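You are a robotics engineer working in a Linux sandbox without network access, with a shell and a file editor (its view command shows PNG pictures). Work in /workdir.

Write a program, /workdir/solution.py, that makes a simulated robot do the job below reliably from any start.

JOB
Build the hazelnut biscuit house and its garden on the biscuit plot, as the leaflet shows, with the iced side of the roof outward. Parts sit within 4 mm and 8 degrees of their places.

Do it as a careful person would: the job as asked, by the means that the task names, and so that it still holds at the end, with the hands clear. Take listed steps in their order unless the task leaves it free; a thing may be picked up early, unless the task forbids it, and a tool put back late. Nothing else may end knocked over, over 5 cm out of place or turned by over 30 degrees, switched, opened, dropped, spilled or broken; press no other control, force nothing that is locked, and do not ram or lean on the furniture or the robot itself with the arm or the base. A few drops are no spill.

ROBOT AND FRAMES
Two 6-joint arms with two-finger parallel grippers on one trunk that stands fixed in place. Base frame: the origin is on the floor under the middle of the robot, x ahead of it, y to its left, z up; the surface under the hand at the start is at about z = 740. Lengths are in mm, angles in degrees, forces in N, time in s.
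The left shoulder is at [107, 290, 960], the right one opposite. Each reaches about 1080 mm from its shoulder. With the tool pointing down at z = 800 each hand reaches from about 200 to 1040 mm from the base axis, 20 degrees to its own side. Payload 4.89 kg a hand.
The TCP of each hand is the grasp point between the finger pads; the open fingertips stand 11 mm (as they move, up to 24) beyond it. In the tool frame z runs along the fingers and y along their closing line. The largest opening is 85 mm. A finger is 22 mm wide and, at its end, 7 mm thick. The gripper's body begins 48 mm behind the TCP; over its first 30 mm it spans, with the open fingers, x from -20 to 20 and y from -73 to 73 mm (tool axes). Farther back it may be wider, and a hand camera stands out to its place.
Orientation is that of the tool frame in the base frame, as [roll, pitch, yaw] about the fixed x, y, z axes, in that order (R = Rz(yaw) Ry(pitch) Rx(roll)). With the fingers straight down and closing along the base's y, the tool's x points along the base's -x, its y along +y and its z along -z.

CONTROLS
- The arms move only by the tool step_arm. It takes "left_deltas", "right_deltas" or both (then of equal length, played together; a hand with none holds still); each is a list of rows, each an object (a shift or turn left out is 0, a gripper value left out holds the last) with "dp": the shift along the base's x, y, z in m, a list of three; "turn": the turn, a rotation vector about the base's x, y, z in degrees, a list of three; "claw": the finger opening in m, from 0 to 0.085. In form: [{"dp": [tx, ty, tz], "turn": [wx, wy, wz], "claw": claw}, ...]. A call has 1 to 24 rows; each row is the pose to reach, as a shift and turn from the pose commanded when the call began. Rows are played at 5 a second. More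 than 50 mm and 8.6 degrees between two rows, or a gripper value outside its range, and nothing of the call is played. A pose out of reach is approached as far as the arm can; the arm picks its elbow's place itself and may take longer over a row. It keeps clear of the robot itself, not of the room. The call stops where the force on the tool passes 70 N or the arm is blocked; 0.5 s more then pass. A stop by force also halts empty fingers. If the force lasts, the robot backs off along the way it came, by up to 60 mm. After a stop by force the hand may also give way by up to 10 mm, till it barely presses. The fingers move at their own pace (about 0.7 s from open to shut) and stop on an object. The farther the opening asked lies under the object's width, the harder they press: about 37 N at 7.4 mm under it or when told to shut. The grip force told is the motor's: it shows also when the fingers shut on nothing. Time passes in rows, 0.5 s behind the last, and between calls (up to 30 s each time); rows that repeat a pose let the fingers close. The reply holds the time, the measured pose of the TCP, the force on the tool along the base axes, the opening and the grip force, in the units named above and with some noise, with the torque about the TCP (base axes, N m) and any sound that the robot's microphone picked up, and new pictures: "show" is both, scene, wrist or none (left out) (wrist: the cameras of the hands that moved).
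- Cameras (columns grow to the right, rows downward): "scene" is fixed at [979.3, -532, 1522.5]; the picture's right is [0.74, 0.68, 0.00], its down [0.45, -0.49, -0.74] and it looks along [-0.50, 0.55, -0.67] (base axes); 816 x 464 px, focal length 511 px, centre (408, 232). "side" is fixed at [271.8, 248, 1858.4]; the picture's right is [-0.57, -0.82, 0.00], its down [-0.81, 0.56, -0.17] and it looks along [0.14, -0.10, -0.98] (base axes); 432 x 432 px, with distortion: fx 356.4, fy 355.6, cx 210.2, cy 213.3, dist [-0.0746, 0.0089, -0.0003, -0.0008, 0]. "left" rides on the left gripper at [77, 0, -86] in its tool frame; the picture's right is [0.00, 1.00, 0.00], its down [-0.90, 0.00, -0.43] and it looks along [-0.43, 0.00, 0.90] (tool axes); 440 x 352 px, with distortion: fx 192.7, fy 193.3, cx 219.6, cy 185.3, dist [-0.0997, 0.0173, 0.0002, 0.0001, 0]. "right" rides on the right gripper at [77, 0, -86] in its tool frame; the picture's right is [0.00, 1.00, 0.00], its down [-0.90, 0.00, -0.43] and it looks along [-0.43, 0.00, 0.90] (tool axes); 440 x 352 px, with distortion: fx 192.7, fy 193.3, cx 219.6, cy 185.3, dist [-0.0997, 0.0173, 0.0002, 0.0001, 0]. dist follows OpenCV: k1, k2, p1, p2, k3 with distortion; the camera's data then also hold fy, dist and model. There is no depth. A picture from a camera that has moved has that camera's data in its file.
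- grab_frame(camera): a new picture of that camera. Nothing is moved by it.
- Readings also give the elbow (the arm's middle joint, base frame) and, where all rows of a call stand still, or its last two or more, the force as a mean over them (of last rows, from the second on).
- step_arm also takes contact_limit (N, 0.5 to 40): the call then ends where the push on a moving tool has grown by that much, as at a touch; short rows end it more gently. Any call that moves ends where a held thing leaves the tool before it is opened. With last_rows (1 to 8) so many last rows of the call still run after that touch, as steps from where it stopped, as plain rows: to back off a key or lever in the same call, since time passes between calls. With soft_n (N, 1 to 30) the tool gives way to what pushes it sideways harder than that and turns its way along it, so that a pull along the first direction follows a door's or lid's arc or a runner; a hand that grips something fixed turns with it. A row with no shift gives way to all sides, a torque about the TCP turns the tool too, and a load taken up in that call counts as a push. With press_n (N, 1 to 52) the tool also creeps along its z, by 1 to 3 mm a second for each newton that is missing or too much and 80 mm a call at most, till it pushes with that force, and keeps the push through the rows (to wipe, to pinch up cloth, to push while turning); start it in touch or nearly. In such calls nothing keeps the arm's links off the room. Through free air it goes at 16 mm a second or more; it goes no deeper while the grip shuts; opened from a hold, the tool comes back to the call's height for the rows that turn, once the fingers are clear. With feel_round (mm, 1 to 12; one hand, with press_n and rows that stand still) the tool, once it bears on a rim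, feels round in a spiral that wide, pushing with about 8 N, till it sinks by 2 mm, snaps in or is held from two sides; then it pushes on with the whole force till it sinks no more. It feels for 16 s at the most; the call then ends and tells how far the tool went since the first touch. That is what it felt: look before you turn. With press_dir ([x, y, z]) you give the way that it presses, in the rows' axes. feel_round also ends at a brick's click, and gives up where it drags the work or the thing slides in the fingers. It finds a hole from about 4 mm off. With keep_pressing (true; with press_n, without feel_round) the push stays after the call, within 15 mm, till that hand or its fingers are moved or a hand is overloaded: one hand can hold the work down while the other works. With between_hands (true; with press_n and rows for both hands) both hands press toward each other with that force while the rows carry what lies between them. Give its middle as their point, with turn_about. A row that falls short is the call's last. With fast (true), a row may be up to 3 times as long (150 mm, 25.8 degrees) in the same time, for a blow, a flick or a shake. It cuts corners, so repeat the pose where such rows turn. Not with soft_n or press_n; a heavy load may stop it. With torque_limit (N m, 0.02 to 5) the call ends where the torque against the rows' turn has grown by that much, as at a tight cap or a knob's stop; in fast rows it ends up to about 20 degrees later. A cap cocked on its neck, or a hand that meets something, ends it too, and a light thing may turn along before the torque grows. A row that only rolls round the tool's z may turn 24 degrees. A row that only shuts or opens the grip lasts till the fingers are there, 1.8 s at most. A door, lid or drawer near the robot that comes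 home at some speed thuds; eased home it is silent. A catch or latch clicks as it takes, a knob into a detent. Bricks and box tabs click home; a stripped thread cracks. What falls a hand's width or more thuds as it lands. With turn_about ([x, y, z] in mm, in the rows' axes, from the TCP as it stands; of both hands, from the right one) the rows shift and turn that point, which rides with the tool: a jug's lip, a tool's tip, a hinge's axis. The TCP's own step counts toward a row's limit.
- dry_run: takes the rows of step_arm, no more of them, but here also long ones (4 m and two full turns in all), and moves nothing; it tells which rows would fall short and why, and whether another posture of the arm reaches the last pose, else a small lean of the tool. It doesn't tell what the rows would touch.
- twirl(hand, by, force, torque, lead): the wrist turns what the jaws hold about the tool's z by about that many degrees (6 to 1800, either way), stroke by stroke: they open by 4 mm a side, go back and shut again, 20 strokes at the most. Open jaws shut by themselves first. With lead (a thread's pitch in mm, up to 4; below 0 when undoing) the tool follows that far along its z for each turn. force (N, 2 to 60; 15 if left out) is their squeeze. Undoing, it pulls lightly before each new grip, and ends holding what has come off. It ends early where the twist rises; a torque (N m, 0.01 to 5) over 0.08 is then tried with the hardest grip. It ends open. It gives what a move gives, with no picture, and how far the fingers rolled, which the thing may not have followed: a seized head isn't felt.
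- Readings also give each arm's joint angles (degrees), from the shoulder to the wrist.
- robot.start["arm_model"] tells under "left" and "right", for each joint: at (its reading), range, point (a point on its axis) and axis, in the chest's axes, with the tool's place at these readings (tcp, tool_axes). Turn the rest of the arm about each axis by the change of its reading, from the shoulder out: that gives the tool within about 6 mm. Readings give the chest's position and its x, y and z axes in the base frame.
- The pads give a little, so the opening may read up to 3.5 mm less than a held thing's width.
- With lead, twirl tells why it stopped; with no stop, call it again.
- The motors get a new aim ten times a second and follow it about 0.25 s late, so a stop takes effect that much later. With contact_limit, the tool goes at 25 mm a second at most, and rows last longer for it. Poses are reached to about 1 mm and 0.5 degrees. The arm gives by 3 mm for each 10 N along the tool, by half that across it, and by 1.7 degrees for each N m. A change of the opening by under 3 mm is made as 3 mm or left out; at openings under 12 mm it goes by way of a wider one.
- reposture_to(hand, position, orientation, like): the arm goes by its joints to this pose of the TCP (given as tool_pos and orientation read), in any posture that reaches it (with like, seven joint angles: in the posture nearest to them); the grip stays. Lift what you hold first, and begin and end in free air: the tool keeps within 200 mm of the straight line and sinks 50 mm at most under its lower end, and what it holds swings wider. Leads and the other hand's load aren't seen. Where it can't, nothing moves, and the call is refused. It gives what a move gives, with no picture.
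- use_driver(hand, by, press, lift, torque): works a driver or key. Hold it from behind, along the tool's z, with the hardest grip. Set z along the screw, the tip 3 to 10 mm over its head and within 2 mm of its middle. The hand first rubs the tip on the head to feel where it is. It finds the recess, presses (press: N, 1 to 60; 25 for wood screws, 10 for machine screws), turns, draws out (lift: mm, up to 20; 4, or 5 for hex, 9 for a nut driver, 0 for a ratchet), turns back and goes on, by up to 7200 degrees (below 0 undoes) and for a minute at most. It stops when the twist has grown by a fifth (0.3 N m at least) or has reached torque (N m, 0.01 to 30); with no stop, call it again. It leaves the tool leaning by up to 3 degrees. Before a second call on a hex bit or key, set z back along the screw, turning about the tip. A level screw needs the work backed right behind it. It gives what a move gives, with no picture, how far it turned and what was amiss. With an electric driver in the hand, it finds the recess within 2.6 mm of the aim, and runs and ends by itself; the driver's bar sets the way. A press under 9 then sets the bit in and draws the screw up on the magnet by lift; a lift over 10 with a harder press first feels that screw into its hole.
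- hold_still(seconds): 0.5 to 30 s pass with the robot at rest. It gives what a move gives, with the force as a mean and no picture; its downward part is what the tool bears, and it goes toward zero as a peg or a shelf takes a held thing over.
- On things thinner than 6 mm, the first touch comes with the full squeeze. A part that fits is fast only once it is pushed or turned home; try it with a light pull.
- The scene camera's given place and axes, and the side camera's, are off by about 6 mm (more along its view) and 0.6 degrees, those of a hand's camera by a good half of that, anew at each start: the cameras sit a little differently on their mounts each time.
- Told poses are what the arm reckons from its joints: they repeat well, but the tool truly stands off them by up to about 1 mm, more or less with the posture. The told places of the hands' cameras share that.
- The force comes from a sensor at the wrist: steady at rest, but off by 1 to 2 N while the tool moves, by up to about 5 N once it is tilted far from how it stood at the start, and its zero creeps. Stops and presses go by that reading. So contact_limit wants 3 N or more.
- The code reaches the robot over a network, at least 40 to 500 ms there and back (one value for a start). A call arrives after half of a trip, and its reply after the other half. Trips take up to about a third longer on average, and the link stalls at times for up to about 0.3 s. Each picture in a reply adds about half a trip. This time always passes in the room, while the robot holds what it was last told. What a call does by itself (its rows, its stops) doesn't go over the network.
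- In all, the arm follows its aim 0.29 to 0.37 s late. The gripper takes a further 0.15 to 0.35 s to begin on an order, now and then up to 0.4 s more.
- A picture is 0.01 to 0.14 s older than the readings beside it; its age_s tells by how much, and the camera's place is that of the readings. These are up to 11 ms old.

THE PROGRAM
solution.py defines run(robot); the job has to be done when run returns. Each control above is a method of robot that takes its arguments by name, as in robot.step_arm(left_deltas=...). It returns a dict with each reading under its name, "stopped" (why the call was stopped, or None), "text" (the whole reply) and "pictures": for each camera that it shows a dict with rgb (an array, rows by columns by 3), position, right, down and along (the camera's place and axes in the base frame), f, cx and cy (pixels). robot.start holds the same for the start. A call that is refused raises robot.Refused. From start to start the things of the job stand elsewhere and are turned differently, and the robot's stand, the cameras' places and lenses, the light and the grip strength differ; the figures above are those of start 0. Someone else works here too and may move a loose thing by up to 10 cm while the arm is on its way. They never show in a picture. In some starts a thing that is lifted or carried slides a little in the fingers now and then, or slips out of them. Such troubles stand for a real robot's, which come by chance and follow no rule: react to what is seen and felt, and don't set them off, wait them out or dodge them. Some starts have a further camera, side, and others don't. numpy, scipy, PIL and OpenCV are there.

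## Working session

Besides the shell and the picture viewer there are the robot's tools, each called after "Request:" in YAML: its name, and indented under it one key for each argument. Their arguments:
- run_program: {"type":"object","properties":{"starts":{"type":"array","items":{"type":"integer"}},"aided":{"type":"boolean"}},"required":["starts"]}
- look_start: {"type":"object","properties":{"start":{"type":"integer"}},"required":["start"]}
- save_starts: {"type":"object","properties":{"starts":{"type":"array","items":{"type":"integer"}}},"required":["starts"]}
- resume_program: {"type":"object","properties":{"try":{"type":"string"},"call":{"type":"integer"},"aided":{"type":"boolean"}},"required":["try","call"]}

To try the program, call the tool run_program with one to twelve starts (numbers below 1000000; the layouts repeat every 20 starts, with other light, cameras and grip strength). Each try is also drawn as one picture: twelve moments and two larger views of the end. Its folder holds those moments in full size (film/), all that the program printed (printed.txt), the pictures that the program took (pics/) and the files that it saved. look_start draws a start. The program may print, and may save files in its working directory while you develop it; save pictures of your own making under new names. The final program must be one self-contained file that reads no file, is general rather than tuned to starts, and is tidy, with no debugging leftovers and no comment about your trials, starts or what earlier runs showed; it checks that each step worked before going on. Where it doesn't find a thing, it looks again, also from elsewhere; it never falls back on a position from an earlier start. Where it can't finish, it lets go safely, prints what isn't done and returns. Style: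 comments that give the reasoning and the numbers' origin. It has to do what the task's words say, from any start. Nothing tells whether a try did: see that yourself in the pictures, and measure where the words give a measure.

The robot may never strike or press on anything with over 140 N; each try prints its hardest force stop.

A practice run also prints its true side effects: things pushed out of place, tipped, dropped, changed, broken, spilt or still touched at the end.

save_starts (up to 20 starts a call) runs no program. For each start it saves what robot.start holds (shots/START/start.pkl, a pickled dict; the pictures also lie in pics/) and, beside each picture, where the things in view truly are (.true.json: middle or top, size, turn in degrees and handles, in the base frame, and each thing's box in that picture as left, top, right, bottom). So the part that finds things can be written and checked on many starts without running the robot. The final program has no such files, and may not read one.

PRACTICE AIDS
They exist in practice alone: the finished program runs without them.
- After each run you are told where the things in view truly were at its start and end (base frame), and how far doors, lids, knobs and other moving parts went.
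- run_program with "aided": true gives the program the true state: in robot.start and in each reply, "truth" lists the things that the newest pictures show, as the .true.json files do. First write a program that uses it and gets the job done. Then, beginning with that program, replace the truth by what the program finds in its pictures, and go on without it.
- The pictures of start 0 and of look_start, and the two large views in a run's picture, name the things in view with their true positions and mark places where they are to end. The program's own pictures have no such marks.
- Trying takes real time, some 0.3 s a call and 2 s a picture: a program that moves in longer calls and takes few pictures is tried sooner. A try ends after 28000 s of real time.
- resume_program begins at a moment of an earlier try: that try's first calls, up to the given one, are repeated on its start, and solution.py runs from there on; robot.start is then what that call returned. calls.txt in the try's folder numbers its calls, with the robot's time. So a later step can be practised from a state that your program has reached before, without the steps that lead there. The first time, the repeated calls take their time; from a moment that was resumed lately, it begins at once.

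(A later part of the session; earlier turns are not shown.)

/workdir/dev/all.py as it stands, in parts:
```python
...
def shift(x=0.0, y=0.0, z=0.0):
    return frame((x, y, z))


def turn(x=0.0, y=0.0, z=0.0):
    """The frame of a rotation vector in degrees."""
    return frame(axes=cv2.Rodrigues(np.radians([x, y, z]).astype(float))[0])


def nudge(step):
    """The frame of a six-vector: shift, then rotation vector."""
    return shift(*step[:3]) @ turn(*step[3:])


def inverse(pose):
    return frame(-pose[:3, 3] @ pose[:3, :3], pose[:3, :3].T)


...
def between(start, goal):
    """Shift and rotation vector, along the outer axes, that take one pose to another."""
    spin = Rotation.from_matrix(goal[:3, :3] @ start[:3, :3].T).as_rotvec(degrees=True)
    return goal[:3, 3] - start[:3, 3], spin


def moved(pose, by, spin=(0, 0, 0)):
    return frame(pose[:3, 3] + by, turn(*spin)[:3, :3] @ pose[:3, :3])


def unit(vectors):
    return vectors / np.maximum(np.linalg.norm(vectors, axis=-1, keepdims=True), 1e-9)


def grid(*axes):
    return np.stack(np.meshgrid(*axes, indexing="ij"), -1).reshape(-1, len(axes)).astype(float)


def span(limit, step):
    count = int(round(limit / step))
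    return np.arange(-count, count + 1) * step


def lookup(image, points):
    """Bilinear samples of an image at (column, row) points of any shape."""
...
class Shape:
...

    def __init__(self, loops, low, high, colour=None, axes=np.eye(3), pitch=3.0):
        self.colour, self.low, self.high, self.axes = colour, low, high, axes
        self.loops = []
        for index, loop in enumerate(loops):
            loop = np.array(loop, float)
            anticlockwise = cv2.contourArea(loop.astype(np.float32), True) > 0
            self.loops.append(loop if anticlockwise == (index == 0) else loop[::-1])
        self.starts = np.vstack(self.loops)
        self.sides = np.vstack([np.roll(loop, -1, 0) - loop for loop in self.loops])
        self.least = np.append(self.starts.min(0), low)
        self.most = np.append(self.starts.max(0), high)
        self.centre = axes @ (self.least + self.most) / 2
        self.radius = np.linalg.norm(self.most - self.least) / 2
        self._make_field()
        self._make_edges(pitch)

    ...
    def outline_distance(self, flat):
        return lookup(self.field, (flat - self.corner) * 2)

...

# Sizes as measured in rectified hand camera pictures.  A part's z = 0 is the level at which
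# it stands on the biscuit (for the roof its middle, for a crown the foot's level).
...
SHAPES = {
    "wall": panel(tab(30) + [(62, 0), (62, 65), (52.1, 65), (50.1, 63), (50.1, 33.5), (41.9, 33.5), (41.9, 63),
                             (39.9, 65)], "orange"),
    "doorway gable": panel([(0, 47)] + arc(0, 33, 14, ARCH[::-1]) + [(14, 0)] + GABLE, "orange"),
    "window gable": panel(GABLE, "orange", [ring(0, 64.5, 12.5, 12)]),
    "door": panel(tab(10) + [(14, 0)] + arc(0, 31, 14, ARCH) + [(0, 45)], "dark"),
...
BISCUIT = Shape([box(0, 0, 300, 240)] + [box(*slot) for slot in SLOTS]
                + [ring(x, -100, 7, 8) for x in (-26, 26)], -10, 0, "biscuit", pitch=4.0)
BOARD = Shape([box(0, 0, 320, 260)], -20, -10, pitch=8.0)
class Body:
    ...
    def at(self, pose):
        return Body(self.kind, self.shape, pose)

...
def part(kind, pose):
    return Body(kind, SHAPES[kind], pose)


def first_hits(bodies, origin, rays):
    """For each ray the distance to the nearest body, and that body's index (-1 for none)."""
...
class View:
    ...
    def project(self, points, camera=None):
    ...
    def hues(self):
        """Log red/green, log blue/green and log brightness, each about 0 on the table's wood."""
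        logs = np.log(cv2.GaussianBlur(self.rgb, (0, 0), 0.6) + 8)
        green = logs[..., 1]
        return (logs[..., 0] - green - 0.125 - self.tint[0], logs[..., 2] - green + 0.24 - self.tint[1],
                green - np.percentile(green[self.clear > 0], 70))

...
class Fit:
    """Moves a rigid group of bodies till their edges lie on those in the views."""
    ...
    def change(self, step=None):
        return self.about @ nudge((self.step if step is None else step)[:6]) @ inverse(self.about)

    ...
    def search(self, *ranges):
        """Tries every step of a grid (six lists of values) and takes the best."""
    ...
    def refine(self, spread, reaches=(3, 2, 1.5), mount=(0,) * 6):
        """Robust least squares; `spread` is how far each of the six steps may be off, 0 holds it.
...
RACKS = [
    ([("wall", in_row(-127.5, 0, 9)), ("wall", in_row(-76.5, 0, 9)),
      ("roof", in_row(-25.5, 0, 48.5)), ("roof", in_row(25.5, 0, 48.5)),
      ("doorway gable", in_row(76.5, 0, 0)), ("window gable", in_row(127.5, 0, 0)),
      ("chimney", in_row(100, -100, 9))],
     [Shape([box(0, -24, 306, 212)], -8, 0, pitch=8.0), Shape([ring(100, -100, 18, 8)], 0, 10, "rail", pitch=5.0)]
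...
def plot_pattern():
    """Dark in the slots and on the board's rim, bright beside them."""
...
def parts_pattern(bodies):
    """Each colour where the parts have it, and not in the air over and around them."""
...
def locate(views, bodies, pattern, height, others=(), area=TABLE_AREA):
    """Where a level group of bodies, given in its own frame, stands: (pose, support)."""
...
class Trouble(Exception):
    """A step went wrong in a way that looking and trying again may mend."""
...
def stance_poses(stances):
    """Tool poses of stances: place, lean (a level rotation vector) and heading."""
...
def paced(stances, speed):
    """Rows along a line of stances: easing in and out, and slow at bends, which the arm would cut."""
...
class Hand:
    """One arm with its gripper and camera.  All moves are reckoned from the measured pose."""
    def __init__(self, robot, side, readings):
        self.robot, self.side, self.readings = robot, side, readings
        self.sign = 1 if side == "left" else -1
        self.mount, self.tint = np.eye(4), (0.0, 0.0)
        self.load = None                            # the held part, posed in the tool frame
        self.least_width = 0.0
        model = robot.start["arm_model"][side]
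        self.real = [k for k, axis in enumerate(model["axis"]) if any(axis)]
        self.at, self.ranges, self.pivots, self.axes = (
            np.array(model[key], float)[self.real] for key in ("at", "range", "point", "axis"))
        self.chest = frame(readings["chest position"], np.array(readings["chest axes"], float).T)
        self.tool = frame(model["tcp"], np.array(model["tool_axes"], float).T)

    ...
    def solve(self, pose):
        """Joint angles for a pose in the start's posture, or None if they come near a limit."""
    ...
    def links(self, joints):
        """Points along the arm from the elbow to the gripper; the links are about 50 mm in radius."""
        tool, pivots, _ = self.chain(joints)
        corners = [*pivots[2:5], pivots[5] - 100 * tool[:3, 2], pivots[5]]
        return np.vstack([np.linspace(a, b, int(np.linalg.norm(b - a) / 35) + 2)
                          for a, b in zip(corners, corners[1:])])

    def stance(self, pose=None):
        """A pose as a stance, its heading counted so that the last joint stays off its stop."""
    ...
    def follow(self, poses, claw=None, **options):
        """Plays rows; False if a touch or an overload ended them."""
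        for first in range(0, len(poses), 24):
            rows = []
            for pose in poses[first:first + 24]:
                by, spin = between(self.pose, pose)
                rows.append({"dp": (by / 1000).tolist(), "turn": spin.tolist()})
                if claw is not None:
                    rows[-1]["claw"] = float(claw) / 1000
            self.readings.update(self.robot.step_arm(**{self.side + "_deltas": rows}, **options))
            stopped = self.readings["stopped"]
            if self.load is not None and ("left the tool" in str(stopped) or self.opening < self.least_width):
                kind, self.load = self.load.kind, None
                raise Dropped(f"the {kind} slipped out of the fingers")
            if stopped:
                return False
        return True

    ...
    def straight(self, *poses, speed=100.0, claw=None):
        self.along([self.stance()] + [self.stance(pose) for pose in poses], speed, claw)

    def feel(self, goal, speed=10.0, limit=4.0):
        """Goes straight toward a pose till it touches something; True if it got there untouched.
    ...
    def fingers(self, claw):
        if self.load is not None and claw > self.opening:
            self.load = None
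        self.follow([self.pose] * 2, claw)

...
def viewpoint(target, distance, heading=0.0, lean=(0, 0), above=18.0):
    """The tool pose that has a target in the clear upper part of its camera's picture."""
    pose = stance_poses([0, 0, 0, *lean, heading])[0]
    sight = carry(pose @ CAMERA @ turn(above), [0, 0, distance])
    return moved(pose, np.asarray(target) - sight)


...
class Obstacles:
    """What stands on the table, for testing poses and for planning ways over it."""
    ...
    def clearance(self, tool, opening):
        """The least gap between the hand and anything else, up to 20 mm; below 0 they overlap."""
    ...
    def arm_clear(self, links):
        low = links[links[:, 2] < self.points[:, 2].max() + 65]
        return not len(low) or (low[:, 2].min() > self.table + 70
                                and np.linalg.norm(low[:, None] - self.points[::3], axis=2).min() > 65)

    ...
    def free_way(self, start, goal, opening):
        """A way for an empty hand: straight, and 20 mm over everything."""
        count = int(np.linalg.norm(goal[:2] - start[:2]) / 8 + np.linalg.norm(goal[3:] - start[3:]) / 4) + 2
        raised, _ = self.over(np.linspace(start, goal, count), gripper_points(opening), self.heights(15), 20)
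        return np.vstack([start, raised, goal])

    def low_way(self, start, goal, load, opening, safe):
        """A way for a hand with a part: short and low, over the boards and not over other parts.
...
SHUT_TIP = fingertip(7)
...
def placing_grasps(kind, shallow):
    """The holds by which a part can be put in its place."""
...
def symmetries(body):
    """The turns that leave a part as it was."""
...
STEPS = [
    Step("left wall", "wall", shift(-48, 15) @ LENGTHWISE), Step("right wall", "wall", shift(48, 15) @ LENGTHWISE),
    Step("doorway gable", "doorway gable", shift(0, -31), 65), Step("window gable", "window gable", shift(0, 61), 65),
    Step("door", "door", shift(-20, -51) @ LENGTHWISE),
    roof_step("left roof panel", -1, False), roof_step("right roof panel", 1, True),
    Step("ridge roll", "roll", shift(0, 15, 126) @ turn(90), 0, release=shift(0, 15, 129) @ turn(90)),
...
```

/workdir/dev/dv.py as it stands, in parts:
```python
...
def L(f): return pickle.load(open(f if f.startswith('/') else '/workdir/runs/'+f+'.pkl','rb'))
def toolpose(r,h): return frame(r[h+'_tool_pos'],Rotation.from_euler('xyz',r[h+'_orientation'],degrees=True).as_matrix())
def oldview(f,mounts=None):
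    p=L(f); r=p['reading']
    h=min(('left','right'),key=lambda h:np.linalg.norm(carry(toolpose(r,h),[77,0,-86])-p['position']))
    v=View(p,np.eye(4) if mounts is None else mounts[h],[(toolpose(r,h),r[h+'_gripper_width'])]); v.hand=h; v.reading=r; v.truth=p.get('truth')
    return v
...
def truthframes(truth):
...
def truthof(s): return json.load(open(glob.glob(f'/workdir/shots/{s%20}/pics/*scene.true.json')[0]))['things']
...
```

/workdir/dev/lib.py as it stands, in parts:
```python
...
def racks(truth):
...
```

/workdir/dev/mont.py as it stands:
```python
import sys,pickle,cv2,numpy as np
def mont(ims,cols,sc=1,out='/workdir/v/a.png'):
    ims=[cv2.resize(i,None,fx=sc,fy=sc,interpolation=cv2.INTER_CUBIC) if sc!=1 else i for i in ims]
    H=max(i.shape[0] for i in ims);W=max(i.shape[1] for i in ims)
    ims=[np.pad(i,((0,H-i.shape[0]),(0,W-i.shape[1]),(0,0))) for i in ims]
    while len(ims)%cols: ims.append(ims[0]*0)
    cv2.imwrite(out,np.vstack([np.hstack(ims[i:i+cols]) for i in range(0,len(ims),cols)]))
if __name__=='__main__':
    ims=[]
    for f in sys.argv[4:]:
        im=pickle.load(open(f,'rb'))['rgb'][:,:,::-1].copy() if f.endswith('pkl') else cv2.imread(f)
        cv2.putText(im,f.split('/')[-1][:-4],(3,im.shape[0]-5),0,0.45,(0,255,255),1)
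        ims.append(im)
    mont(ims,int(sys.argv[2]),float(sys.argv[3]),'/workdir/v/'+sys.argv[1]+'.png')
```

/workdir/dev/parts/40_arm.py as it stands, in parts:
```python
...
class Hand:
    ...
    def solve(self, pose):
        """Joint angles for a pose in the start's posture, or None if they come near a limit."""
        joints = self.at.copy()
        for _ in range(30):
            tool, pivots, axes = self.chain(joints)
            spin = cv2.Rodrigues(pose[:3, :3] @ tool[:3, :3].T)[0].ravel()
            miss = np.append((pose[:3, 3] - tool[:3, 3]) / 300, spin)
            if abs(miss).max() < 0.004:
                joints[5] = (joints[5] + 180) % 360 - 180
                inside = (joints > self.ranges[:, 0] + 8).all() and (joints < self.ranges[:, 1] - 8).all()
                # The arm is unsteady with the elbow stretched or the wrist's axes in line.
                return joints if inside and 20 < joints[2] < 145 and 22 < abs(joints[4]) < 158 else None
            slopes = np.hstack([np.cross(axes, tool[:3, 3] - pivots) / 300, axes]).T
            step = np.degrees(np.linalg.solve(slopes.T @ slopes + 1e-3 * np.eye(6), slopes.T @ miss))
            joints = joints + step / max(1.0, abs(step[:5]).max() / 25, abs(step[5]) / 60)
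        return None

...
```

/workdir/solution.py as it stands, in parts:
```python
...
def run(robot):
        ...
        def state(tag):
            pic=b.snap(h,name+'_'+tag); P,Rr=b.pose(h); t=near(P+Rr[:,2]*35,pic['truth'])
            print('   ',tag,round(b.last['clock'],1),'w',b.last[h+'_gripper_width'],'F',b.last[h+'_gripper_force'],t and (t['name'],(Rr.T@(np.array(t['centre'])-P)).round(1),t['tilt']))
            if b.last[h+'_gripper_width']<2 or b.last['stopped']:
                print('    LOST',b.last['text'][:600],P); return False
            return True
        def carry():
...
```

```bash
cd /workdir/runs; for d in 005_start1 006_start1 006_start21 007_start2 007_start3 007_start4; do echo == $d; grep -iE "roll|chim|post" -A0 $d/printed.txt | cut -c1-220 | head -22; done
```

```text
== 005_start1
chim 20 19.6 0.0 [0.0, 0.4, 0.4] 39.9
chim 19 19.6 0.1 [-0.1, 0.0, 0.7] 43.8
chim 18.5 18.4 0.0 [-0.1, 0.0, 0.2] 47.7
chim 18 18.1 1.5 [-0.1, 0.3, 0.0] 51.6
chim 17.5 18.1 0.2 [-0.4, 0.1, 0.2] 55.9
chim 17 18.1 2.5 [-0.2, 0.5, 0.7] 60.0
chim 16.5 16.0 0.1 [0.1, 0.1, 0.8] 64.2
--
roll 14 13.7 0.1 [-0.4, 0.3, -0.5] 83.2
roll 13 12.7 0.1 [-0.1, 0.1, -0.2] 87.1
roll 12.5 12.7 0.1 [0.1, 0.2, -0.4] 91.0
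roll 12 12.0 0.0 [-0.2, 0.3, -0.2] 94.9
roll 11.5 12.0 0.1 [-0.2, 0.2, -0.2] 98.8
roll 11 11.6 1.1 [-0.1, 0.2, -0.4] 102.8
roll 10.5 10.8 1.4 [0.1, 0.2, -0.3] 106.5
== 006_start1
chim 16 17.7 8.5 17.7 9.5 []
chim 15.5 17.7 9.3 17.7 9.4 []
chim 15 17.7 12.3 17.7 12.4 []
chim 14.5 17.7 14.3 17.7 15.0 []
chim 14 17.3 15.4 17.3 15.1 []
chim 13.5 17.3 16.0 17.3 15.5 []
chim 13 16.7 16.9 16.7 17.1 []
chim 12.5 16.3 17.6 16.3 18.1 []
chim 12 16.0 19.3 16.0 18.8 []
chim 11 15.2 18.9 15.2 18.9 []
chim 10 14.8 19.4 14.8 19.6 []
chim 16 16.0 0.0 16.0 0.0 []
roll 10 9.1 6.6 9.1 6.7 []
roll 9.5 8.7 7.5 8.7 7.5 []
roll 9 8.4 8.0 8.4 8.4 []
roll 8.5 9.1 3.3 9.1 3.6 []
roll 8 9.1 3.6 9.1 3.6 []
roll 7.5 6.8 11.7 6.8 12.2 []
roll 7 8.0 3.1 8.0 3.0 []
roll 6.5 6.1 15.5 6.1 15.0 []
roll 6 6.8 2.7 6.8 2.8 []
roll 5 4.4 21.3 4.4 21.4 []
== 006_start21
chim 16 18.0 3.6 18.0 3.5 []
chim 15.5 18.0 4.3 18.0 4.0 []
chim 15 18.0 5.4 18.0 6.5 []
chim 14.5 17.7 8.5 17.7 8.3 []
chim 14 17.7 8.4 17.7 8.5 []
chim 13.5 17.7 10.8 17.7 10.9 []
chim 13 17.7 12.6 17.7 12.7 []
chim 12.5 17.7 12.3 17.7 12.2 []
chim 12 17.7 12.5 17.7 13.3 []
chim 11 17.7 15.1 17.7 15.1 []
chim 10 17.7 15.2 17.7 15.4 []
chim 16 18.0 3.8 18.0 3.9 []
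roll 10 10.8 2.5 10.8 1.7 []
roll 9.5 10.5 2.4 10.5 2.2 []
roll 9 10.5 2.9 10.5 2.9 []
roll 8.5 10.5 3.0 10.5 2.7 []
roll 8 9.3 8.1 9.3 8.0 []
roll 7.5 9.3 9.1 9.3 8.1 []
roll 7 9.6 7.1 9.6 7.3 []
roll 6.5 8.4 11.3 8.4 10.7 []
roll 6 8.1 12.4 8.1 12.5 []
roll 5 7.1 13.9 7.1 14.3 []
== 007_start2
chim 16.5 shut:18.0/2.5 still:18.0/2.6 still:18.0/2.6 again:18.0/2.3 lift:18.0/2.1 still:18.0/2.5 lift:18.0/2.6 down:18.0/2.8
roll 10.5 shut:20.1/0.1 still:10.8/0.1 still:10.8/0.1 again:10.8/0.1 lift:10.8/0.0 still:10.8/0.0 lift:10.8/0.1 down:10.8/0.0
== 007_start3
chim 16 shut:17.7/5.5 still:17.7/4.8 still:17.7/5.1 again:17.7/4.8 lift:17.7/4.9 still:17.7/5.0 lift:17.7/4.5 down:17.7/4.8
roll 10 shut:8.5/7.1 still:8.5/7.3 still:8.5/6.3 again:8.5/7.2 lift:8.5/7.6 still:8.5/7.0 lift:8.5/6.8 down:8.5/7.6
== 007_start4
chim 15 shut:17.6/9.6 still:17.6/8.6 still:17.6/9.4 again:17.6/9.0 lift:17.6/9.4 still:17.6/9.1 lift:17.6/8.9 down:17.6/9.7
roll 9.5 shut:10.5/2.7 still:10.5/2.5 still:10.5/2.5 again:10.5/3.2 lift:10.5/2.7 still:10.5/2.6 lift:10.5/3.0 down:10.5/3.1
```

```bash
cd /workdir/dev; cat > parts/60_scene.py <<'E'

# ----------------------------------------------------------------------------- the table as it is believed to be

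PLOT_TOP = 760.0                            # the table is at 740; board and biscuit are 10 mm each
RACK_FLOOR, TABLE = -12.0, -20.0            # from the plot's top


def levelled(pose, height):
    return shift(*pose[:2, 3], height) @ turn(z=np.degrees(np.arctan2(pose[1, 0], pose[0, 0])))


class Scene:
    """The plot with what is built on it, the racks, and the parts still to be used."""

    def __init__(self):
        self.level = PLOT_TOP
        self.plot = None
        self.built = {}                     # step: the part's pose in the plot's frame
        self.racks = [None] * len(RACKS)
        self.packed = [[part(kind, pose) for kind, pose in parts] for parts, _ in RACKS]   # in the racks' frames
        self.loose = []                     # parts that are in no rack and in no place

    @property
    def table(self):
        return self.level + TABLE

    def ground(self):
        return [Body("plot", BISCUIT, self.plot), Body("board", BOARD, self.plot)]

    def house(self):
        return [part(step.kind, self.plot @ pose) for step, pose in self.built.items()]

    def stock(self, index):
        return [body.at(self.racks[index] @ body.pose) for body in self.packed[index]]

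    def wood(self, index):
        return [Body("rack", shape, self.racks[index]) for shape in RACKS[index][1]]

    def spares(self):
        found = [index for index, pose in enumerate(self.racks) if pose is not None]
        return [body for index in found for body in self.stock(index)] + self.loose

    def bodies(self, without=()):
        found = [index for index, pose in enumerate(self.racks) if pose is not None]
        bodies = self.spares() + [body for index in found for body in self.wood(index)]
        if self.plot is not None:
            bodies += self.ground() + self.house()
        return [a for a in bodies if not any(a.shape is b.shape and np.allclose(a.pose, b.pose) for b in without)]

    def obstacles(self, without=()):
        return Obstacles(self.bodies(without), self.table)

    def rack_of(self, body):
        """The index of the rack that holds a spare part and its entry there, or (None, None)."""
        for index, pose in enumerate(self.racks):
            for entry in self.packed[index] if pose is not None else []:
                if entry.kind == body.kind and np.allclose(pose @ entry.pose, body.pose):
                    return index, entry
        return None, None

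    def take(self, body):
        index, entry = self.rack_of(body)
        if entry is not None:
            self.packed[index].remove(entry)
        elif body in self.loose:
            self.loose.remove(body)

    def boards(self):
        """The corners of the plot and the racks."""
        boards = self.ground()[1:] + [self.wood(index)[0] for index in range(len(RACKS))]
        return np.vstack([carry(b.pose, np.c_[b.shape.loops[0], np.zeros(4)]) for b in boards])


def icing(views, roof, others):
    """The share of white on a roof panel's +y face less that on its -y face."""
    shares = []
    for side in (1, -1):
        flat = grid(span(60, 1.5), span(42, 1.5))
        flat = flat[SHAPES["roof"].outline_distance(flat) < -4]
        points = carry(roof.pose, np.c_[flat[:, 0], np.full(len(flat), 3.6 * side), flat[:, 1]])
        light = []
        for view in views:
            sight = points - view.pose[:3, 3]
            depth, pixels = np.linalg.norm(sight, axis=1), view.project(points)
            seen = (unit(sight) @ roof.pose[:3, 1] * side < -0.25) & (lookup(view.clear, pixels) > 0.9)
            for lift in (0, 5):             # with a margin, lest a neighbour's edge count as icing
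                rays = unit(sight - (0, 0, lift))
                seen &= first_hits(others, view.pose[:3, 3], rays)[0] > depth
            light.append(lookup(view.hues()[2], pixels[seen]))
        light = np.concatenate(light)
        if len(light) < 200:
            return None
        shares.append(np.mean(light > np.percentile(light, 25) + 0.5))
    return shares[0] - shares[1]
E
cat > parts/70_build.py <<'E'

# ----------------------------------------------------------------------------- building

CLAWS = {"post": (9.0,), "roll": (10.0, 9.5, 9.0, 8.5), "chimney": (15.5, 14.5, 13.5)}
GAPE = 20.0                                 # how much wider than a part the jaws come down on it


class Builder:
    def __init__(self, robot):
        readings = dict(robot.start)
        self.robot, self.scene = robot, Scene()
        self.hands = [Hand(robot, side, readings) for side in ("right", "left")]

    # ------------------------------------------------------------------------- getting about

    def travel(self, hand, pose, claw=None):
        """Takes an empty hand to a pose, over everything that is in the way."""
        obstacles = self.scene.obstacles()
        way = obstacles.free_way(hand.stance(), hand.stance(pose), max(hand.opening, claw or 0))
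        hand.along(way, 200, claw)

    def park(self, hand):
        pose = stance_poses([350, 430 * hand.sign, self.scene.table + 360, 0, 0, 0])[0]
        if np.linalg.norm(between(hand.pose, pose)[0]) > 20:
            self.travel(hand, pose, 85)

    def other(self, hand):
        return self.hands[hand is self.hands[0]]

    def usable(self, hand, pose, opening, obstacles, gap):
        joints = hand.solve(pose)
        return (joints is not None and obstacles.clearance(pose, opening) >= gap
                and obstacles.arm_clear(hand.links(joints)))

    def views(self, hand, poses, claw=None):
        """Pictures from those of the poses that the hand can take, each raised if need be."""
        self.park(self.other(hand))
        obstacles, views = self.scene.obstacles(), []
        for pose in poses:
            for lift in (0, 15, 30, 50, 80):
                if self.usable(hand, moved(pose, (0, 0, lift)), claw or hand.opening, obstacles, 12):
                    self.travel(hand, moved(pose, (0, 0, lift)), claw)
                    views.append(hand.view())
                    break
        return views

    # ------------------------------------------------------------------------- getting to know the table

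    def survey(self):
        scene = self.scene
        views = [hand.view(self.robot.start["pictures"][hand.side]) for hand in self.hands]
        scene.plot, support = locate(views, [Body("plot", BISCUIT, np.eye(4))], plot_pattern(), scene.level)
        for index, parts in enumerate(scene.packed):
            scene.racks[index], support = locate(views, parts, parts_pattern(parts), scene.level + RACK_FLOOR)
        for hand in self.hands[::-1]:
            self.calibrate(hand)
            self.survey_rack(hand, self.hands.index(hand))

    def calibrate(self, hand):
        """Finds how the camera sits on a hand, from views of the plot at several headings and leans."""
        scene = self.scene
        poses = [viewpoint(scene.plot[:3, 3], *pose) for pose in (
            (270, -90, (0, 0)), (260, -45, (-20, 0)), (260, 0, (0, -20)), (210, 0, (0, 0)),
            (260, 45, (20, 0)), (270, 90, (0, 0)))]
        views = self.views(hand, poses)
        plot = scene.ground()[:1]
        fit = Fit(views, plot, scene.bodies(plot), scene.plot)
        fit.refine((9, 9, 3, 0.3, 0.3, 5), (8, 5, 3, 2, 1.5), mount=(4, 4, 4, 0.6, 0.6, 0.6))
        if len(views) < 3 or fit.support < 0.7:
            raise Trouble("the plot is not clearly seen")
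        hand.mount = hand.mount @ nudge(fit.step[6:])
        scene.level = fit.pose[2, 3]
        scene.plot = levelled(fit.pose, scene.level)

    def survey_rack(self, hand, index):
        scene = self.scene
        rack = scene.racks[index]
        across = rack[:3, 1] * np.sign(rack[1, 1])
        poses = [viewpoint(carry(rack, (0, 0, 40)), 250, hand.sign * 0, lean * across[:2]) for lean in (-32, 20)]
        views = self.views(hand, poses)
        stock = scene.stock(index)
        fit = Fit(views, stock, scene.bodies(stock), rack)
        fit.search(span(12, 2), span(12, 2), [0], [0], [0], span(3, 1)).refine((3, 3, 1.5, 0, 0, 1))
        if fit.support < 0.35:
            raise Trouble("a rack is not clearly seen")
        scene.racks[index] = levelled(fit.change() @ rack, scene.level + RACK_FLOOR)
        for entry, roof in zip(scene.packed[index], scene.stock(index)):
            if roof.kind == "roof":
                whiter = icing(views, roof, scene.bodies([roof]))
                if whiter is None or abs(whiter) < 0.02:
                    raise Trouble("the roof's iced side is not seen")
                if whiter < 0:
                    entry.pose = entry.pose @ turn(z=180)

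    def inspect(self, hand, body, tool, claw):
        """The fit of a part to two pictures, taken to either side of a tool pose that would grip it."""
        side = 1 if carry(inverse(tool), hand.pose[:3, 3])[1] > 0 else -1
        views = self.views(hand, [tool @ shift(-35, 45 * k, -60) for k in (side, -side)], claw)
        fit = Fit(views, [body], self.scene.bodies([body]))
        if body.kind in ("post", "chimney"):
            fit.search(span(5, 1), span(5, 1), [0], [0], [0], [0])
        else:
            fit.search(span(6, 1), span(4, 1), [0], span(3, 3), [0], span(2, 2))
        return fit.refine((3, 3, 2, 3, 1, 2))

    # ------------------------------------------------------------------------- one part

    def choose(self, step):
        """The best hand, spare part and grasp for a step: (hand, part, tool at the pick, tool at the place)."""
        scene, options = self.scene, []
        target = part(step.kind, scene.plot @ step.release)
        at_place = scene.obstacles()
        for grasp in placing_grasps(step.kind, step.release is not step.place):
            for place in (target.pose @ flip @ grasp.pose for flip in symmetries(target)):
                room = min(at_place.clearance(place, grasp.width + slack) for slack in (0, 7))
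                for hand in self.hands:
                    if place[2, 2] > -0.5 or room < 0 or not self.usable(hand, place, grasp.width, at_place, 0):
                        continue
                    eye = carry(inverse(scene.plot) @ place, (90, 0, 0))
                    merit = grasp.merit + min(room, 4) - np.linalg.norm(eye[:2]) / 100
                    options.append((merit, hand, grasp, place))
        choices = []
        for body in (b for b in scene.spares() if b.kind == step.kind):
            at_pick = scene.obstacles([body])
            for merit, hand, grasp, place in options:
                for pick in (body.pose @ flip @ grasp.pose for flip in symmetries(body)):
                    room = at_pick.clearance(pick, grasp.width + GAPE) if pick[2, 2] < -0.5 else -1
                    if room < 0.5 or not self.usable(hand, pick, grasp.width + GAPE, at_pick, 0):
                        continue
                    way = hand.stance(place) - hand.stance(pick)
                    effort = (np.linalg.norm(way[:2]) + 3 * abs(way[5]) - hand.sign * pick[1, 3]) / 200
                    choices.append((merit + min(room, 4) - effort, hand, body, grasp, pick, place))
        if not choices:
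            raise Trouble("no hold fits")
        return max(choices, key=lambda choice: choice[0])[1:]

    def pick(self, hand, body, grasp, pick):
        scene, gape = self.scene, grasp.width + GAPE
        fit = self.inspect(hand, body, pick, gape)
        if fit.support < 0.3:
            raise Trouble(f"the {body.kind} is not where it was")
        seen, pick = body.at(fit.pose), fit.change() @ pick
        held = carry(inverse(pick) @ seen.pose, body.shape.points)
        self.travel(hand, pick @ shift(z=held[:, 2].min() - SHUT_TIP - 8), gape)
        if not hand.feel(pick, 20, 5):
            hand.straight(hand.pose @ shift(z=-40))
            raise Trouble(f"the fingers met something on their way to the {body.kind}")
        for claw in CLAWS.get(body.kind, (3.0,)):
            hand.fingers(claw)
            if hand.squeeze > 2:
                break
        if not grasp.width - 4.5 < hand.opening < grasp.width + 1.5:
            hand.fingers(gape)
            hand.straight(hand.pose @ shift(z=-40))
            raise Trouble(f"the {body.kind} was not gripped")
        # The pads square the part up; only within their plane does it stay as it stood.
        meant = inverse(pick) @ seen.pose
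        by, spin = between(meant, inverse(hand.pose) @ seen.pose)
        hand.load = part(body.kind, moved(meant, by * (1, 0, 1), spin * (0, 1, 0)))
        hand.least_width = hand.opening - 1.5
        scene.take(body)

    def bring(self, hand, pose):
        obstacles = self.scene.obstacles()
        hand.along(obstacles.low_way(hand.stance(), hand.stance(pose), hand.load, hand.opening,
                                     self.scene.boards()), 120)

    def aim(self, hand, step, target):
        """Measures the plot and the held part in one picture; gives the tool pose that puts it in place."""
        scene, view = self.scene, hand.view()
        plot, load = scene.ground()[:1], hand.load.at(hand.pose @ hand.load.pose)
        fit = Fit([view], plot, scene.bodies(plot) + [load], scene.plot)
        fit.refine((3, 3, 1, 0.15, 0.15, 1), (5, 3, 2, 1.5))
        if fit.support < 0.6:
            raise Trouble("the plot is not where it was")
        scene.plot = levelled(fit.pose, scene.level)
        held = Fit([view], [load], scene.bodies(), hand.pose)
        held.search([0], span(1, 0.5), np.arange(-2, 14.0), [0], [0], [0]).refine((0.7, 0.5, 2, 0.4, 0.7, 0.4), (2, 1.5))
        if held.support > 0.4 and held.seen > 8:
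            hand.load.pose = inverse(hand.pose) @ held.pose
        return fit.pose @ target @ inverse(hand.load.pose)

    def insert(self, hand, step, goal):
        """Lowers the held part into its place; where it lands on a rim, it tries a little to the side."""
        out = self.scene.plot[:3, :3] @ step.way_out
        across, along = goal[:3, 1], unit(np.cross(goal[:3, 1], out))
        for a, b in [(0, 0), (0.7, 0), (-0.7, 0), (0, 1.2), (0, -1.2), (1.4, 0), (-1.4, 0), (0.9, 1.2), (-0.9, -1.2),
                     (0.9, -1.2), (-0.9, 1.2)]:
            aim = moved(goal, a * across + b * along)
            hand.straight(moved(aim, out * (step.entry + 3)), speed=40)
            hand.feel(moved(aim, -out * 1.0), 8, 4)
            left = (hand.pose - goal)[:3, 3] @ out
            if 2 < left < step.entry - 4:
                hand.feel(moved(aim, -out * 1.0), 8, 8)
                left = (hand.pose - goal)[:3, 3] @ out
            if left < max(2, min(6, step.entry - 4)):
                return
        raise Trouble(f"the {step.name} does not go in")

    def let_go(self, hand, width):
        depth = SHUT_TIP - carry(hand.load.pose, hand.load.shape.points)[:, 2].min()
        hand.fingers(width + 7)
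        hand.straight(hand.pose @ shift(z=-depth - 12), speed=40)

    def build(self, step):
        scene = self.scene
        hand, body, grasp, pick, place = self.choose(step)
        target = inverse(scene.plot) @ place @ inverse(grasp.pose)
        self.pick(hand, body, grasp, pick)
        out = scene.plot[:3, :3] @ step.way_out
        hover = moved(scene.plot @ target @ inverse(hand.load.pose), out * (step.entry + 16))
        self.bring(hand, hover)
        goal = self.aim(hand, step, target)
        self.insert(hand, step, goal)
        tool = hand.pose
        self.let_go(hand, grasp.width)
        scene.built[step] = step.place
        fit = self.inspect(hand, scene.house()[-1], tool, grasp.width + GAPE)
        return fit


def run(robot):
    builder = Builder(robot)
    builder.survey()
    for step in STEPS:
        builder.build(step)
    for hand in builder.hands:
        builder.park(hand)
E
cat > wrap.py <<'E'
# development wrapper: logging and recording around the real program
import sys, pickle, traceback, time, os
np.set_printoptions(precision=2, suppress=True, linewidth=200)
LOG=open('log.txt','w'); EVENTS=[]; STATE={}
def log(*a):
    b=STATE.get('b'); print('%7.1f'%(b.hands[0].readings['clock'] if b else 0),*a,file=LOG); LOG.flush()
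def snapshot(b):
    s=b.scene
    return dict(level=s.level,plot=s.plot,built={k.name:v for k,v in s.built.items()},racks=list(s.racks),packed=[[(x.kind,x.pose) for x in p] for p in s.packed],
                loose=[(x.kind,x.pose) for x in s.loose],mounts=[h.mount for h in b.hands],tints=[h.tint for h in b.hands],loads=[h.load and (h.load.kind,h.load.pose) for h in b.hands])
def callers(n=4):
    return [f.name for f in traceback.extract_stack()[:-2] if f.name not in ('wrapped','<listcomp>','<genexpr>')][-n:]
class Proxy:
    def __init__(s,r): s.r=r; s.start=r.start; s.Refused=r.Refused; s.n=0
    def __getattr__(s,name):
        def wrapped(**kw):
            rep=getattr(s.r,name)(**kw); s.n+=1
            if name=='step_arm':
                side='left' if 'left_deltas' in kw else 'right'; rows=kw[side+'_deltas']
                log('   #%d'%s.n,side[0],'/'.join(callers(3)),len(rows),'dp',np.array(rows[-1]['dp'])*1000,{k:v for k,v in kw.items() if 'deltas' not in k} or '','->',np.array(rep[side+'_tool_pos']),np.array(rep[side+'_orientation']),'F',np.array(rep[side+'_force']),'w',rep[side+'_gripper_width'],rep[side+'_gripper_force'],rep['stopped'] or '', [l for l in rep['text'].split('\n') if 'sound' in l or 'heard' in l] or '')
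            if rep.get('pictures'):
                b=STATE['b']
                for cam,p in rep['pictures'].items():
                    q=dict(p); q['rgb']=cv2.imencode('.png',np.asarray(p['rgb'],np.uint8))[1].tobytes()
                    EVENTS.append(dict(call=s.n,cam=cam,picture=q,readings={k:v for k,v in b.hands[0].readings.items() if k not in('pictures','arm_model','text','truth')},truth=rep.get('truth'),state=snapshot(b),by=callers(),step=STATE.get('step')))
                    STATE['truth']=rep.get('truth')
                    log('   #%d'%s.n,'picture',len(EVENTS)-1,cam,'/'.join(callers()))
            return rep
        return wrapped
def patch(cls,name,after=None,before=None):
    old=getattr(cls,name)
    def wrapped(self,*a,**k):
        if before: before(self,*a,**k)
        r=old(self,*a,**k)
        if after: after(r,self,*a,**k)
        return r
    setattr(cls,name,wrapped)
patch(Builder,'__init__',after=lambda r,b,*a:STATE.update(b=b))
patch(Builder,'build',before=lambda b,step,*a:(STATE.update(step=step.name),log('=====',step.name)))
patch(Fit,'refine',after=lambda r,f,*a,**k:log('  fit',callers(3)[:-1],f.first[0].kind,len(f.first),'step',f.step[:6],f.step[6:] if f.step[6:].any() else '','sup %.2f seen %.0f'%(f.support,f.seen)) if 'locate' not in callers(3) else None)
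patch(Trouble,'__init__',before=lambda t,*a:log('!!!!! TROUBLE',*a))
_icing=icing
def icing(*a):
    r=_icing(*a); log('  icing',r); return r
if os.path.exists('/workdir/dev/extra.py'): exec(open('/workdir/dev/extra.py').read())
_run=run
def run(robot):
    try: _run(Proxy(robot))
    except BaseException:
        log(traceback.format_exc()); print('EXC at',STATE.get('step'),traceback.format_exc()[-500:])
    finally:
        pickle.dump(dict(events=EVENTS,start={k:v for k,v in robot.start.items() if k!='pictures'}),open('events.pkl','wb'))
E
cat > mk.sh <<'E'
#!/bin/bash
# mk.sh dev : program + logging wrapper ; mk.sh : the program alone
cd /workdir/dev
if [ "$1" = dev ]; then cat parts/*.py wrap.py > ../solution.py; else cat parts/*.py > ../solution.py; fi
python3 -m py_compile ../solution.py && wc -l ../solution.py
E
chmod +x mk.sh; ./mk.sh dev
cat > t8.py <<'E'
from dv import *
class R: pass
for s in [int(a) for a in sys.argv[1:]]:
    st=pickle.load(open(f'/workdir/shots/{s}/start.pkl','rb'))
    r=R(); r.start=st
    b=Builder(r); P,A,B=truthframes(truthof(s)); sc=b.scene; sc.plot=P; sc.racks=[A,B]
    print('start',s,P[:2,3],np.degrees(np.arctan2(P[1,0],P[0,0])).round())
    for step in STEPS:
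        t=time.time()
        try: hand,body,grasp,pick,place=b.choose(step)
        except Trouble as e: print('  ',step.name,'TROUBLE',e); sc.built[step]=step.place; continue
        t1=time.time()-t
        o=sc.obstacles([body]); c1=o.clearance(pick,grasp.width+GAPE); c2=o.clearance(place,grasp.width+7)
        sc.take(body); load=part(step.kind,inverse(grasp.pose))
        out=sc.plot[:3,:3]@step.way_out
        t=time.time(); way=sc.obstacles().low_way(hand.stance(pick),hand.stance(moved(place,out*(step.entry+16))),load,grasp.width,sc.boards()); rows=paced(way,120)
        print('  %-18s'%step.name,hand.side[0],'merit',round(grasp.merit,1),'pick',hand.stance(pick).round(),'place',hand.stance(place).round(),'room %.1f %.1f'%(c1,c2),'top %.0f rows %d'%(way[:,2].max(),len(rows)),'t %.1f %.1f'%(t1,time.time()-t))
        sc.built[step]=step.place
E
python3 t8.py 0
```

```text
1371 ../solution.py
start 0 [512. -41.] 179.0
  left wall          l merit 0.0 pick [ 382. -300.  810.    0.   -0.  -86.] place [560. -57. 812.   0.  -0. -91.] room 8.0 20.0 top 838 rows 18 t 0.2 0.2
   right wall TROUBLE no hold fits
  doorway gable      r merit 0.0 pick [ 586. -287.  852.    0.   -0.  -86.] place [513. -10. 864.   0.  -0.  -1.] room 5.3 20.0 top 946 rows 16 t 0.3 0.2
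  window gable       r merit 0.0 pick [ 637. -284.  852.    0.   -0.   94.] place [ 511. -102.  864.    0.   -0.  179.] room 20.0 20.0 top 946 rows 14 t 0.2 0.2
  door               l merit -3.7 pick [424. 271. 792. -22.   1.  89.] place [533.  19. 795. -22.   0.  89.] room 10.6 3.5 top 921 rows 21 t 0.5 0.2
  left roof panel    r merit 0 pick [ 535. -290.  840.    0.   -0.  -86.] place [519. -56. 877.  -1. -45. -91.] room 15.0 20.0 top 899 rows 16 t 0.1 0.2
  right roof panel   r merit 0 pick [ 484. -294.  854.    0.   -0.   94.] place [501. -56. 899.   1.  34. -91.] room 20.0 0.5 top 964 rows 30 t 0.1 0.2
  ridge roll         r merit 0 pick [372. 263. 784.  -0.  -0. -91.] place [512. -56. 910.   0.   0. -91.] room 13.5 3.6 top 926 rows 19 t 0.1 0.2
  chimney            r merit 0.0 pick [ 616. -386.  870.    0.   -0.  -86.] place [ 478. -140.  872.    0.   -0.  -91.] room 20.0 4.6 top 1003 rows 21 t 0.4 0.2
   left fir foot TROUBLE no hold fits
   right fir foot TROUBLE no hold fits
  left fir crown     l merit 0.0 pick [627. 237. 822.   0.  -0. -91.] place [ 623. -103.  834.    0.   -0.  -91.] room 20.0 3.1 top 896 rows 18 t 0.3 0.2
  right fir crown    l merit 0.0 pick [629. 336. 822.   0.  -0. -91.] place [399. -99. 834.   0.  -0. -91.] room 20.0 3.1 top 899 rows 30 t 0.2 0.2
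  left side fence    l merit 0.0 pick [527. 339. 788.   0.  -0.  89.] place [645.  -8. 790.   0.  -0.  89.] room 5.0 6.1 top 838 rows 20 t 0.7 0.2
  right side fence   l merit 0.0 pick [476. 340. 788.   0.  -0.  89.] place [381.  -4. 790.   0.  -0.  89.] room 8.9 6.1 top 838 rows 20 t 0.5 0.2
  left front fence   l merit -1.0 pick [525. 239. 794.   0.  -0.  89.] place [599.  58. 796.   0.  -0.  -1.] room 11.0 4.4 top 822 rows 14 t 0.4 0.2
  right front fence  l merit -1.0 pick [474. 240. 794.   0.  -0. -91.] place [ 429.   60.  796.    0.   -0. -181.] room 14.6 4.4 top 822 rows 16 t 0.2 0.2
  left gate post     l merit -1.0 pick [426. 372. 802.   0.  -0. -91.] place [540.  59. 804.   0.  -0. -91.] room 15.1 2.1 top 830 rows 18 t 0.3 0.2
  right gate post    r merit -1.0 pick [375. 373. 802.   0.  -0. -91.] place [488.  59. 804.   0.  -0. -91.] room 20.0 2.0 top 830 rows 19 t 0.2 0.2
```

```bash
cd /workdir/dev; sed -i 's/^GAPE = 20.0 /GAPE = 14.0 /' parts/70_build.py; sed -i 's/20 < joints\[2\] < 145 and/joints[2] > 20 and/' parts/40_arm.py
python3 t8.py 0 1 5 | cut -c1-170; (python3 t8.py 2 3 4 6 7 8 9 10 11 > /tmp/a.txt &  python3 t8.py 12 13 14 15 16 17 18 19 > /tmp/b.txt; wait); cat /tmp/a.txt /tmp/b.txt | grep -E "start|TROUBLE"
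```

```text
start 0 [512. -41.] 179.0
  left wall          r merit 0.0 pick [ 382. -300.  810.    0.   -0.  -86.] place [560. -57. 812.   0.  -0. -91.] room 8.2 20.0 top 838 rows 18 t 0.4 0.2
  right wall         r merit -1.0 pick [ 433. -297.  816.    0.   -0.  -86.] place [464. -55. 820.   0.  -0. -91.] room 3.0 20.0 top 844 rows 13 t 0.2 0.2
  doorway gable      r merit 0.0 pick [ 586. -287.  852.    0.   -0.  -86.] place [513. -10. 864.   0.  -0.  -1.] room 6.4 20.0 top 946 rows 16 t 0.2 0.2
  window gable       r merit 0.0 pick [ 637. -284.  852.    0.   -0.   94.] place [ 511. -102.  864.    0.   -0.  179.] room 20.0 20.0 top 946 rows 14 t 0.2 0.2
  door               l merit -3.7 pick [424. 271. 792. -22.   1.  89.] place [533.  19. 795. -22.   0.  89.] room 9.5 3.5 top 921 rows 21 t 0.6 0.2
  left roof panel    r merit 0 pick [ 535. -290.  840.    0.   -0.  -86.] place [519. -56. 877.  -1. -45. -91.] room 14.9 20.0 top 899 rows 16 t 0.1 0.2
  right roof panel   r merit 0 pick [ 484. -294.  854.    0.   -0.   94.] place [501. -56. 899.   1.  34. -91.] room 20.0 0.5 top 917 rows 30 t 0.1 0.2
  ridge roll         l merit 0 pick [372. 263. 784.  -0.  -0. -91.] place [512. -56. 910.   0.   0. -91.] room 12.9 3.6 top 926 rows 19 t 0.1 0.2
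  chimney            r merit 0.0 pick [ 616. -386.  870.    0.   -0.  -86.] place [ 478. -140.  872.    0.   -0.  -91.] room 20.0 4.6 top 1003 rows 21 t 0.4 0.2
  left fir foot      l merit -1.0 pick [578. 338. 796.   0.  -0.  89.] place [ 623. -103.  800.    0.   -0.   -1.] room 3.0 3.3 top 864 rows 27 t 0.2 0.2
  right fir foot     l merit -1.0 pick [576. 238. 796.   0.  -0. -91.] place [ 399.  -99.  800.    0.   -0. -181.] room 3.0 3.3 top 838 rows 24 t 0.1 0.2
  left fir crown     l merit 0.0 pick [627. 237. 822.   0.  -0. -91.] place [ 623. -103.  834.    0.   -0.  -91.] room 20.0 3.1 top 896 rows 18 t 0.3 0.2
  right fir crown    l merit 0.0 pick [629. 336. 822.   0.  -0. -91.] place [399. -99. 834.   0.  -0. -91.] room 20.0 3.1 top 899 rows 30 t 0.2 0.2
  left side fence    l merit 0.0 pick [527. 339. 788.   0.  -0.  89.] place [645.  -8. 790.   0.  -0.  89.] room 7.7 6.1 top 827 rows 21 t 0.7 0.2
  right side fence   l merit 0.0 pick [476. 340. 788.   0.  -0.  89.] place [381.  -4. 790.   0.  -0.  89.] room 7.7 6.1 top 838 rows 20 t 0.5 0.2
  left front fence   l merit -1.0 pick [525. 239. 794.   0.  -0.  89.] place [599.  58. 796.   0.  -0.  -1.] room 13.6 4.4 top 822 rows 14 t 0.3 0.2
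  right front fence  l merit -1.0 pick [474. 240. 794.   0.  -0. -91.] place [ 429.   60.  796.    0.   -0. -181.] room 13.6 4.4 top 822 rows 16 t 0.2 0.2
  left gate post     l merit -1.0 pick [426. 372. 802.   0.  -0. -91.] place [540.  59. 804.   0.  -0. -91.] room 16.4 2.1 top 830 rows 18 t 0.4 0.2
  right gate post    l merit -1.0 pick [375. 373. 802.   0.  -0. -91.] place [488.  59. 804.   0.  -0. -91.] room 20.0 2.0 top 830 rows 19 t 0.2 0.2
start 1 [471.  86.] -96.0
  left wall          r merit 0.0 pick [ 328. -214.  810.    0.   -0.  -96.] place [491. 132. 812.   0.  -0.  -6.] room 8.2 20.0 top 838 rows 20 t 0.3 0.2
  right wall         r merit -1.0 pick [ 379. -219.  816.    0.   -0.  -96.] place [481.  37. 820.   0.  -0.  -6.] room 3.0 20.0 top 906 rows 19 t 0.2 0.2
  doorway gable      r merit 0.0 pick [ 531. -235.  852.    0.   -0.  -96.] place [440.  89. 864.   0.  -0. -96.] room 6.4 20.0 top 946 rows 18 t 0.2 0.2
  window gable       r merit 0.0 pick [ 582. -240.  852.    0.   -0.   84.] place [532.  80. 864.   0.  -0.  84.] room 20.0 20.0 top 946 rows 17 t 0.2 0.2
  door               l merit -3.7 pick [372. 346. 792.  22.   0. -90.] place [ 413.  112.  795.   -2.  -22. -186.] room 9.5 3.5 top 922 rows 23 t 0.5 0.2
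  left roof panel    r merit 0 pick [ 480. -230.  840.    0.   -0.  -96.] place [487.  92. 877.  45.  -5.  -6.] room 14.9 20.0 top 971 rows 23 t 0.1 0.2
  right roof panel   r merit 0 pick [ 430. -224.  854.    0.   -0.   84.] place [485.  74. 899. -34.   4.  -6.] room 20.0 0.5 top 915 rows 18 t 0.1 0.2
  ridge roll         r merit 0 pick [321. 355. 784.   0.  -0. -90.] place [486.  84. 910.  -0.   0.  -6.] room 12.9 3.6 top 926 rows 18 t 0.1 0.2
  chimney            r merit 0.0 pick [ 544. -337.  870.    0.   -0.   -6.] place [567.  44. 872.   0.  -0.  -6.] room 20.0 4.6 top 996 rows 25 t 0.4 0.2
  left fir foot      l merit -1.0 pick [525. 435. 796.   0.  -0.  90.] place [542. 191. 800.   0.  -0.  84.] room 3.0 3.3 top 862 rows 18 t 0.2 0.2
  right fir foot     l merit -1.0 pick [525. 335. 796.   0.  -0. -90.] place [519. -32. 800.   0.  -0. -96.] room 3.0 3.3 top 949 rows 24 t 0.1 0.2
  left fir crown     l merit 0.0 pick [576. 435. 822.   0.  -0. -90.] place [542. 191. 834.   0.  -0.  -6.] room 20.0 3.1 top 896 rows 18 t 0.2 0.2
  right fir crown    l merit 0.0 pick [576. 335. 822.   0.  -0. -90.] place [519. -32. 834.   0.  -0.  -6.] room 20.0 3.1 top 905 rows 25 t 0.1 0.2
  left side fence    l merit 0.0 pick [474. 435. 788.   0.  -0. -90.] place [450. 221. 790.   0.  -0.  -6.] room 7.7 6.1 top 816 rows 20 t 0.5 0.2
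  right side fence   l merit 0.0 pick [423. 435. 788.   0.  -0. -90.] place [ 422.  -42.  790.    0.   -0. -186.] room 7.7 6.1 top 867 rows 28 t 0.5 0.2
  left front fence   l merit -1.0 pick [423. 335. 794.   0.  -0.  90.] place [380. 181. 796.   0.  -0.  84.] room 13.6 4.4 top 822 rows 9 t 0.3 0.2
  right front fence  l merit -1.0 pick [474. 335. 794.   0.  -0. -90.] place [363.  12. 796.   0.  -0. -96.] room 13.6 4.4 top 842 rows 24 t 0.2 0.2
  left gate post     l merit -1.0 pick [372. 465. 802.   0.  -0.   0.] place [374. 122. 804.   0.  -0.  -6.] room 20.0 2.1 top 854 rows 18 t 0.3 0.2
   right gate post TROUBLE no hold fits
start 5 [687. -68.] -96.0
  left wall          r merit 0.0 pick [ 520. -381.  810.    0.   -0.  -86.] place [707. -22. 812.   0.  -0.  -6.] room 8.2 20.0 top 838 rows 22 t 0.3 0.2
  right wall         r merit -1.0 pick [ 571. -378.  816.    0.   -0.  -86.] place [ 697. -117.  820.    0.   -0.   -6.] room 3.0 20.0 top 844 rows 17 t 0.2 0.2
  doorway gable      r merit 0.0 pick [ 723. -368.  852.    0.   -0.  -86.] place [656. -65. 864.   0.  -0. -96.] room 6.4 20.0 top 946 rows 17 t 0.2 0.2
  window gable       r merit 0.0 pick [ 774. -365.  852.    0.   -0.  -86.] place [748. -74. 864.   0.  -0. -96.] room 20.0 20.0 top 946 rows 17 t 0.2 0.2
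  door               l merit -3.7 pick [572. 196. 792.  22.   0. -90.] place [ 629.  -42.  795.   -2.  -22. -186.] room 9.5 3.5 top 923 rows 24 t 0.5 0.2
  left roof panel    r merit 0 pick [ 672. -371.  840.    0.   -0.  -86.] place [703. -62. 877.  45.  -5.  -6.] room 14.9 20.0 top 974 rows 22 t 0.1 0.2
  right roof panel   r merit 0 pick [ 622. -375.  854.    0.   -0.   94.] place [701. -80. 899. -34.   4.  -6.] room 20.0 0.5 top 915 rows 19 t 0.1 0.2
  ridge roll         l merit 0 pick [521. 205. 784.   0.  -0. -90.] place [702. -70. 910.  -0.   0.  -6.] room 12.9 3.6 top 926 rows 19 t 0.1 0.2
  chimney            r merit 0.0 pick [ 753. -467.  870.    0.   -0.    4.] place [ 783. -110.  872.    0.   -0.   -6.] room 20.0 4.6 top 996 rows 24 t 0.4 0.2
  left fir foot      l merit -1.0 pick [725. 285. 796.   0.  -0.  90.] place [758.  37. 800.   0.  -0.  84.] room 3.0 3.3 top 864 rows 19 t 0.2 0.2
  right fir foot     l merit -1.0 pick [725. 185. 796.   0.  -0. -90.] place [ 735. -186.  800.    0.   -0.  -96.] room 3.0 3.3 top 949 rows 28 t 0.1 0.2
  left fir crown     l merit 0.0 pick [776. 285. 822.   0.  -0. -90.] place [758.  37. 834.   0.  -0.  -6.] room 20.0 3.1 top 896 rows 19 t 0.3 0.2
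start 2 [635. -74.] 90.0
start 3 [515. -68.] -97.0
start 4 [536. -92.] -175.0
start 6 [497.  46.] -11.0
start 7 [518. -85.] -15.0
start 8 [590.  32.] -85.0
start 9 [498. -70.] -90.0
start 10 [481. -22.] -91.0
start 11 [611. -32.] -92.0
start 12 [667. -44.] 177.0
start 13 [613. -87.] -89.0
start 14 [548.  77.] -93.0
start 15 [487. -57.] -93.0
start 16 [613.  38.] -86.0
start 17 [589.  93.] -89.0
start 18 [489.  23.] 88.0
start 19 [601. -24.] -89.0Traceback (most recent call last):
  File "/workdir/dev/t8.py", line 16, in <module>
    t=time.time(); way=sc.obstacles().low_way(hand.stance(pick),hand.stance(moved(place,out*(step.entry+16))),load,grasp.width,sc.boards()); rows=paced(way,120)
                                                                ~~~~~~~~~~~^^^^^^^^^^^^^^^^^^^^^^^^^^^^^^^^^^
  File "/workdir/dev/all.py", line 727, in stance
    raise Trouble("out of reach")
dv.Trouble: out of reach
```

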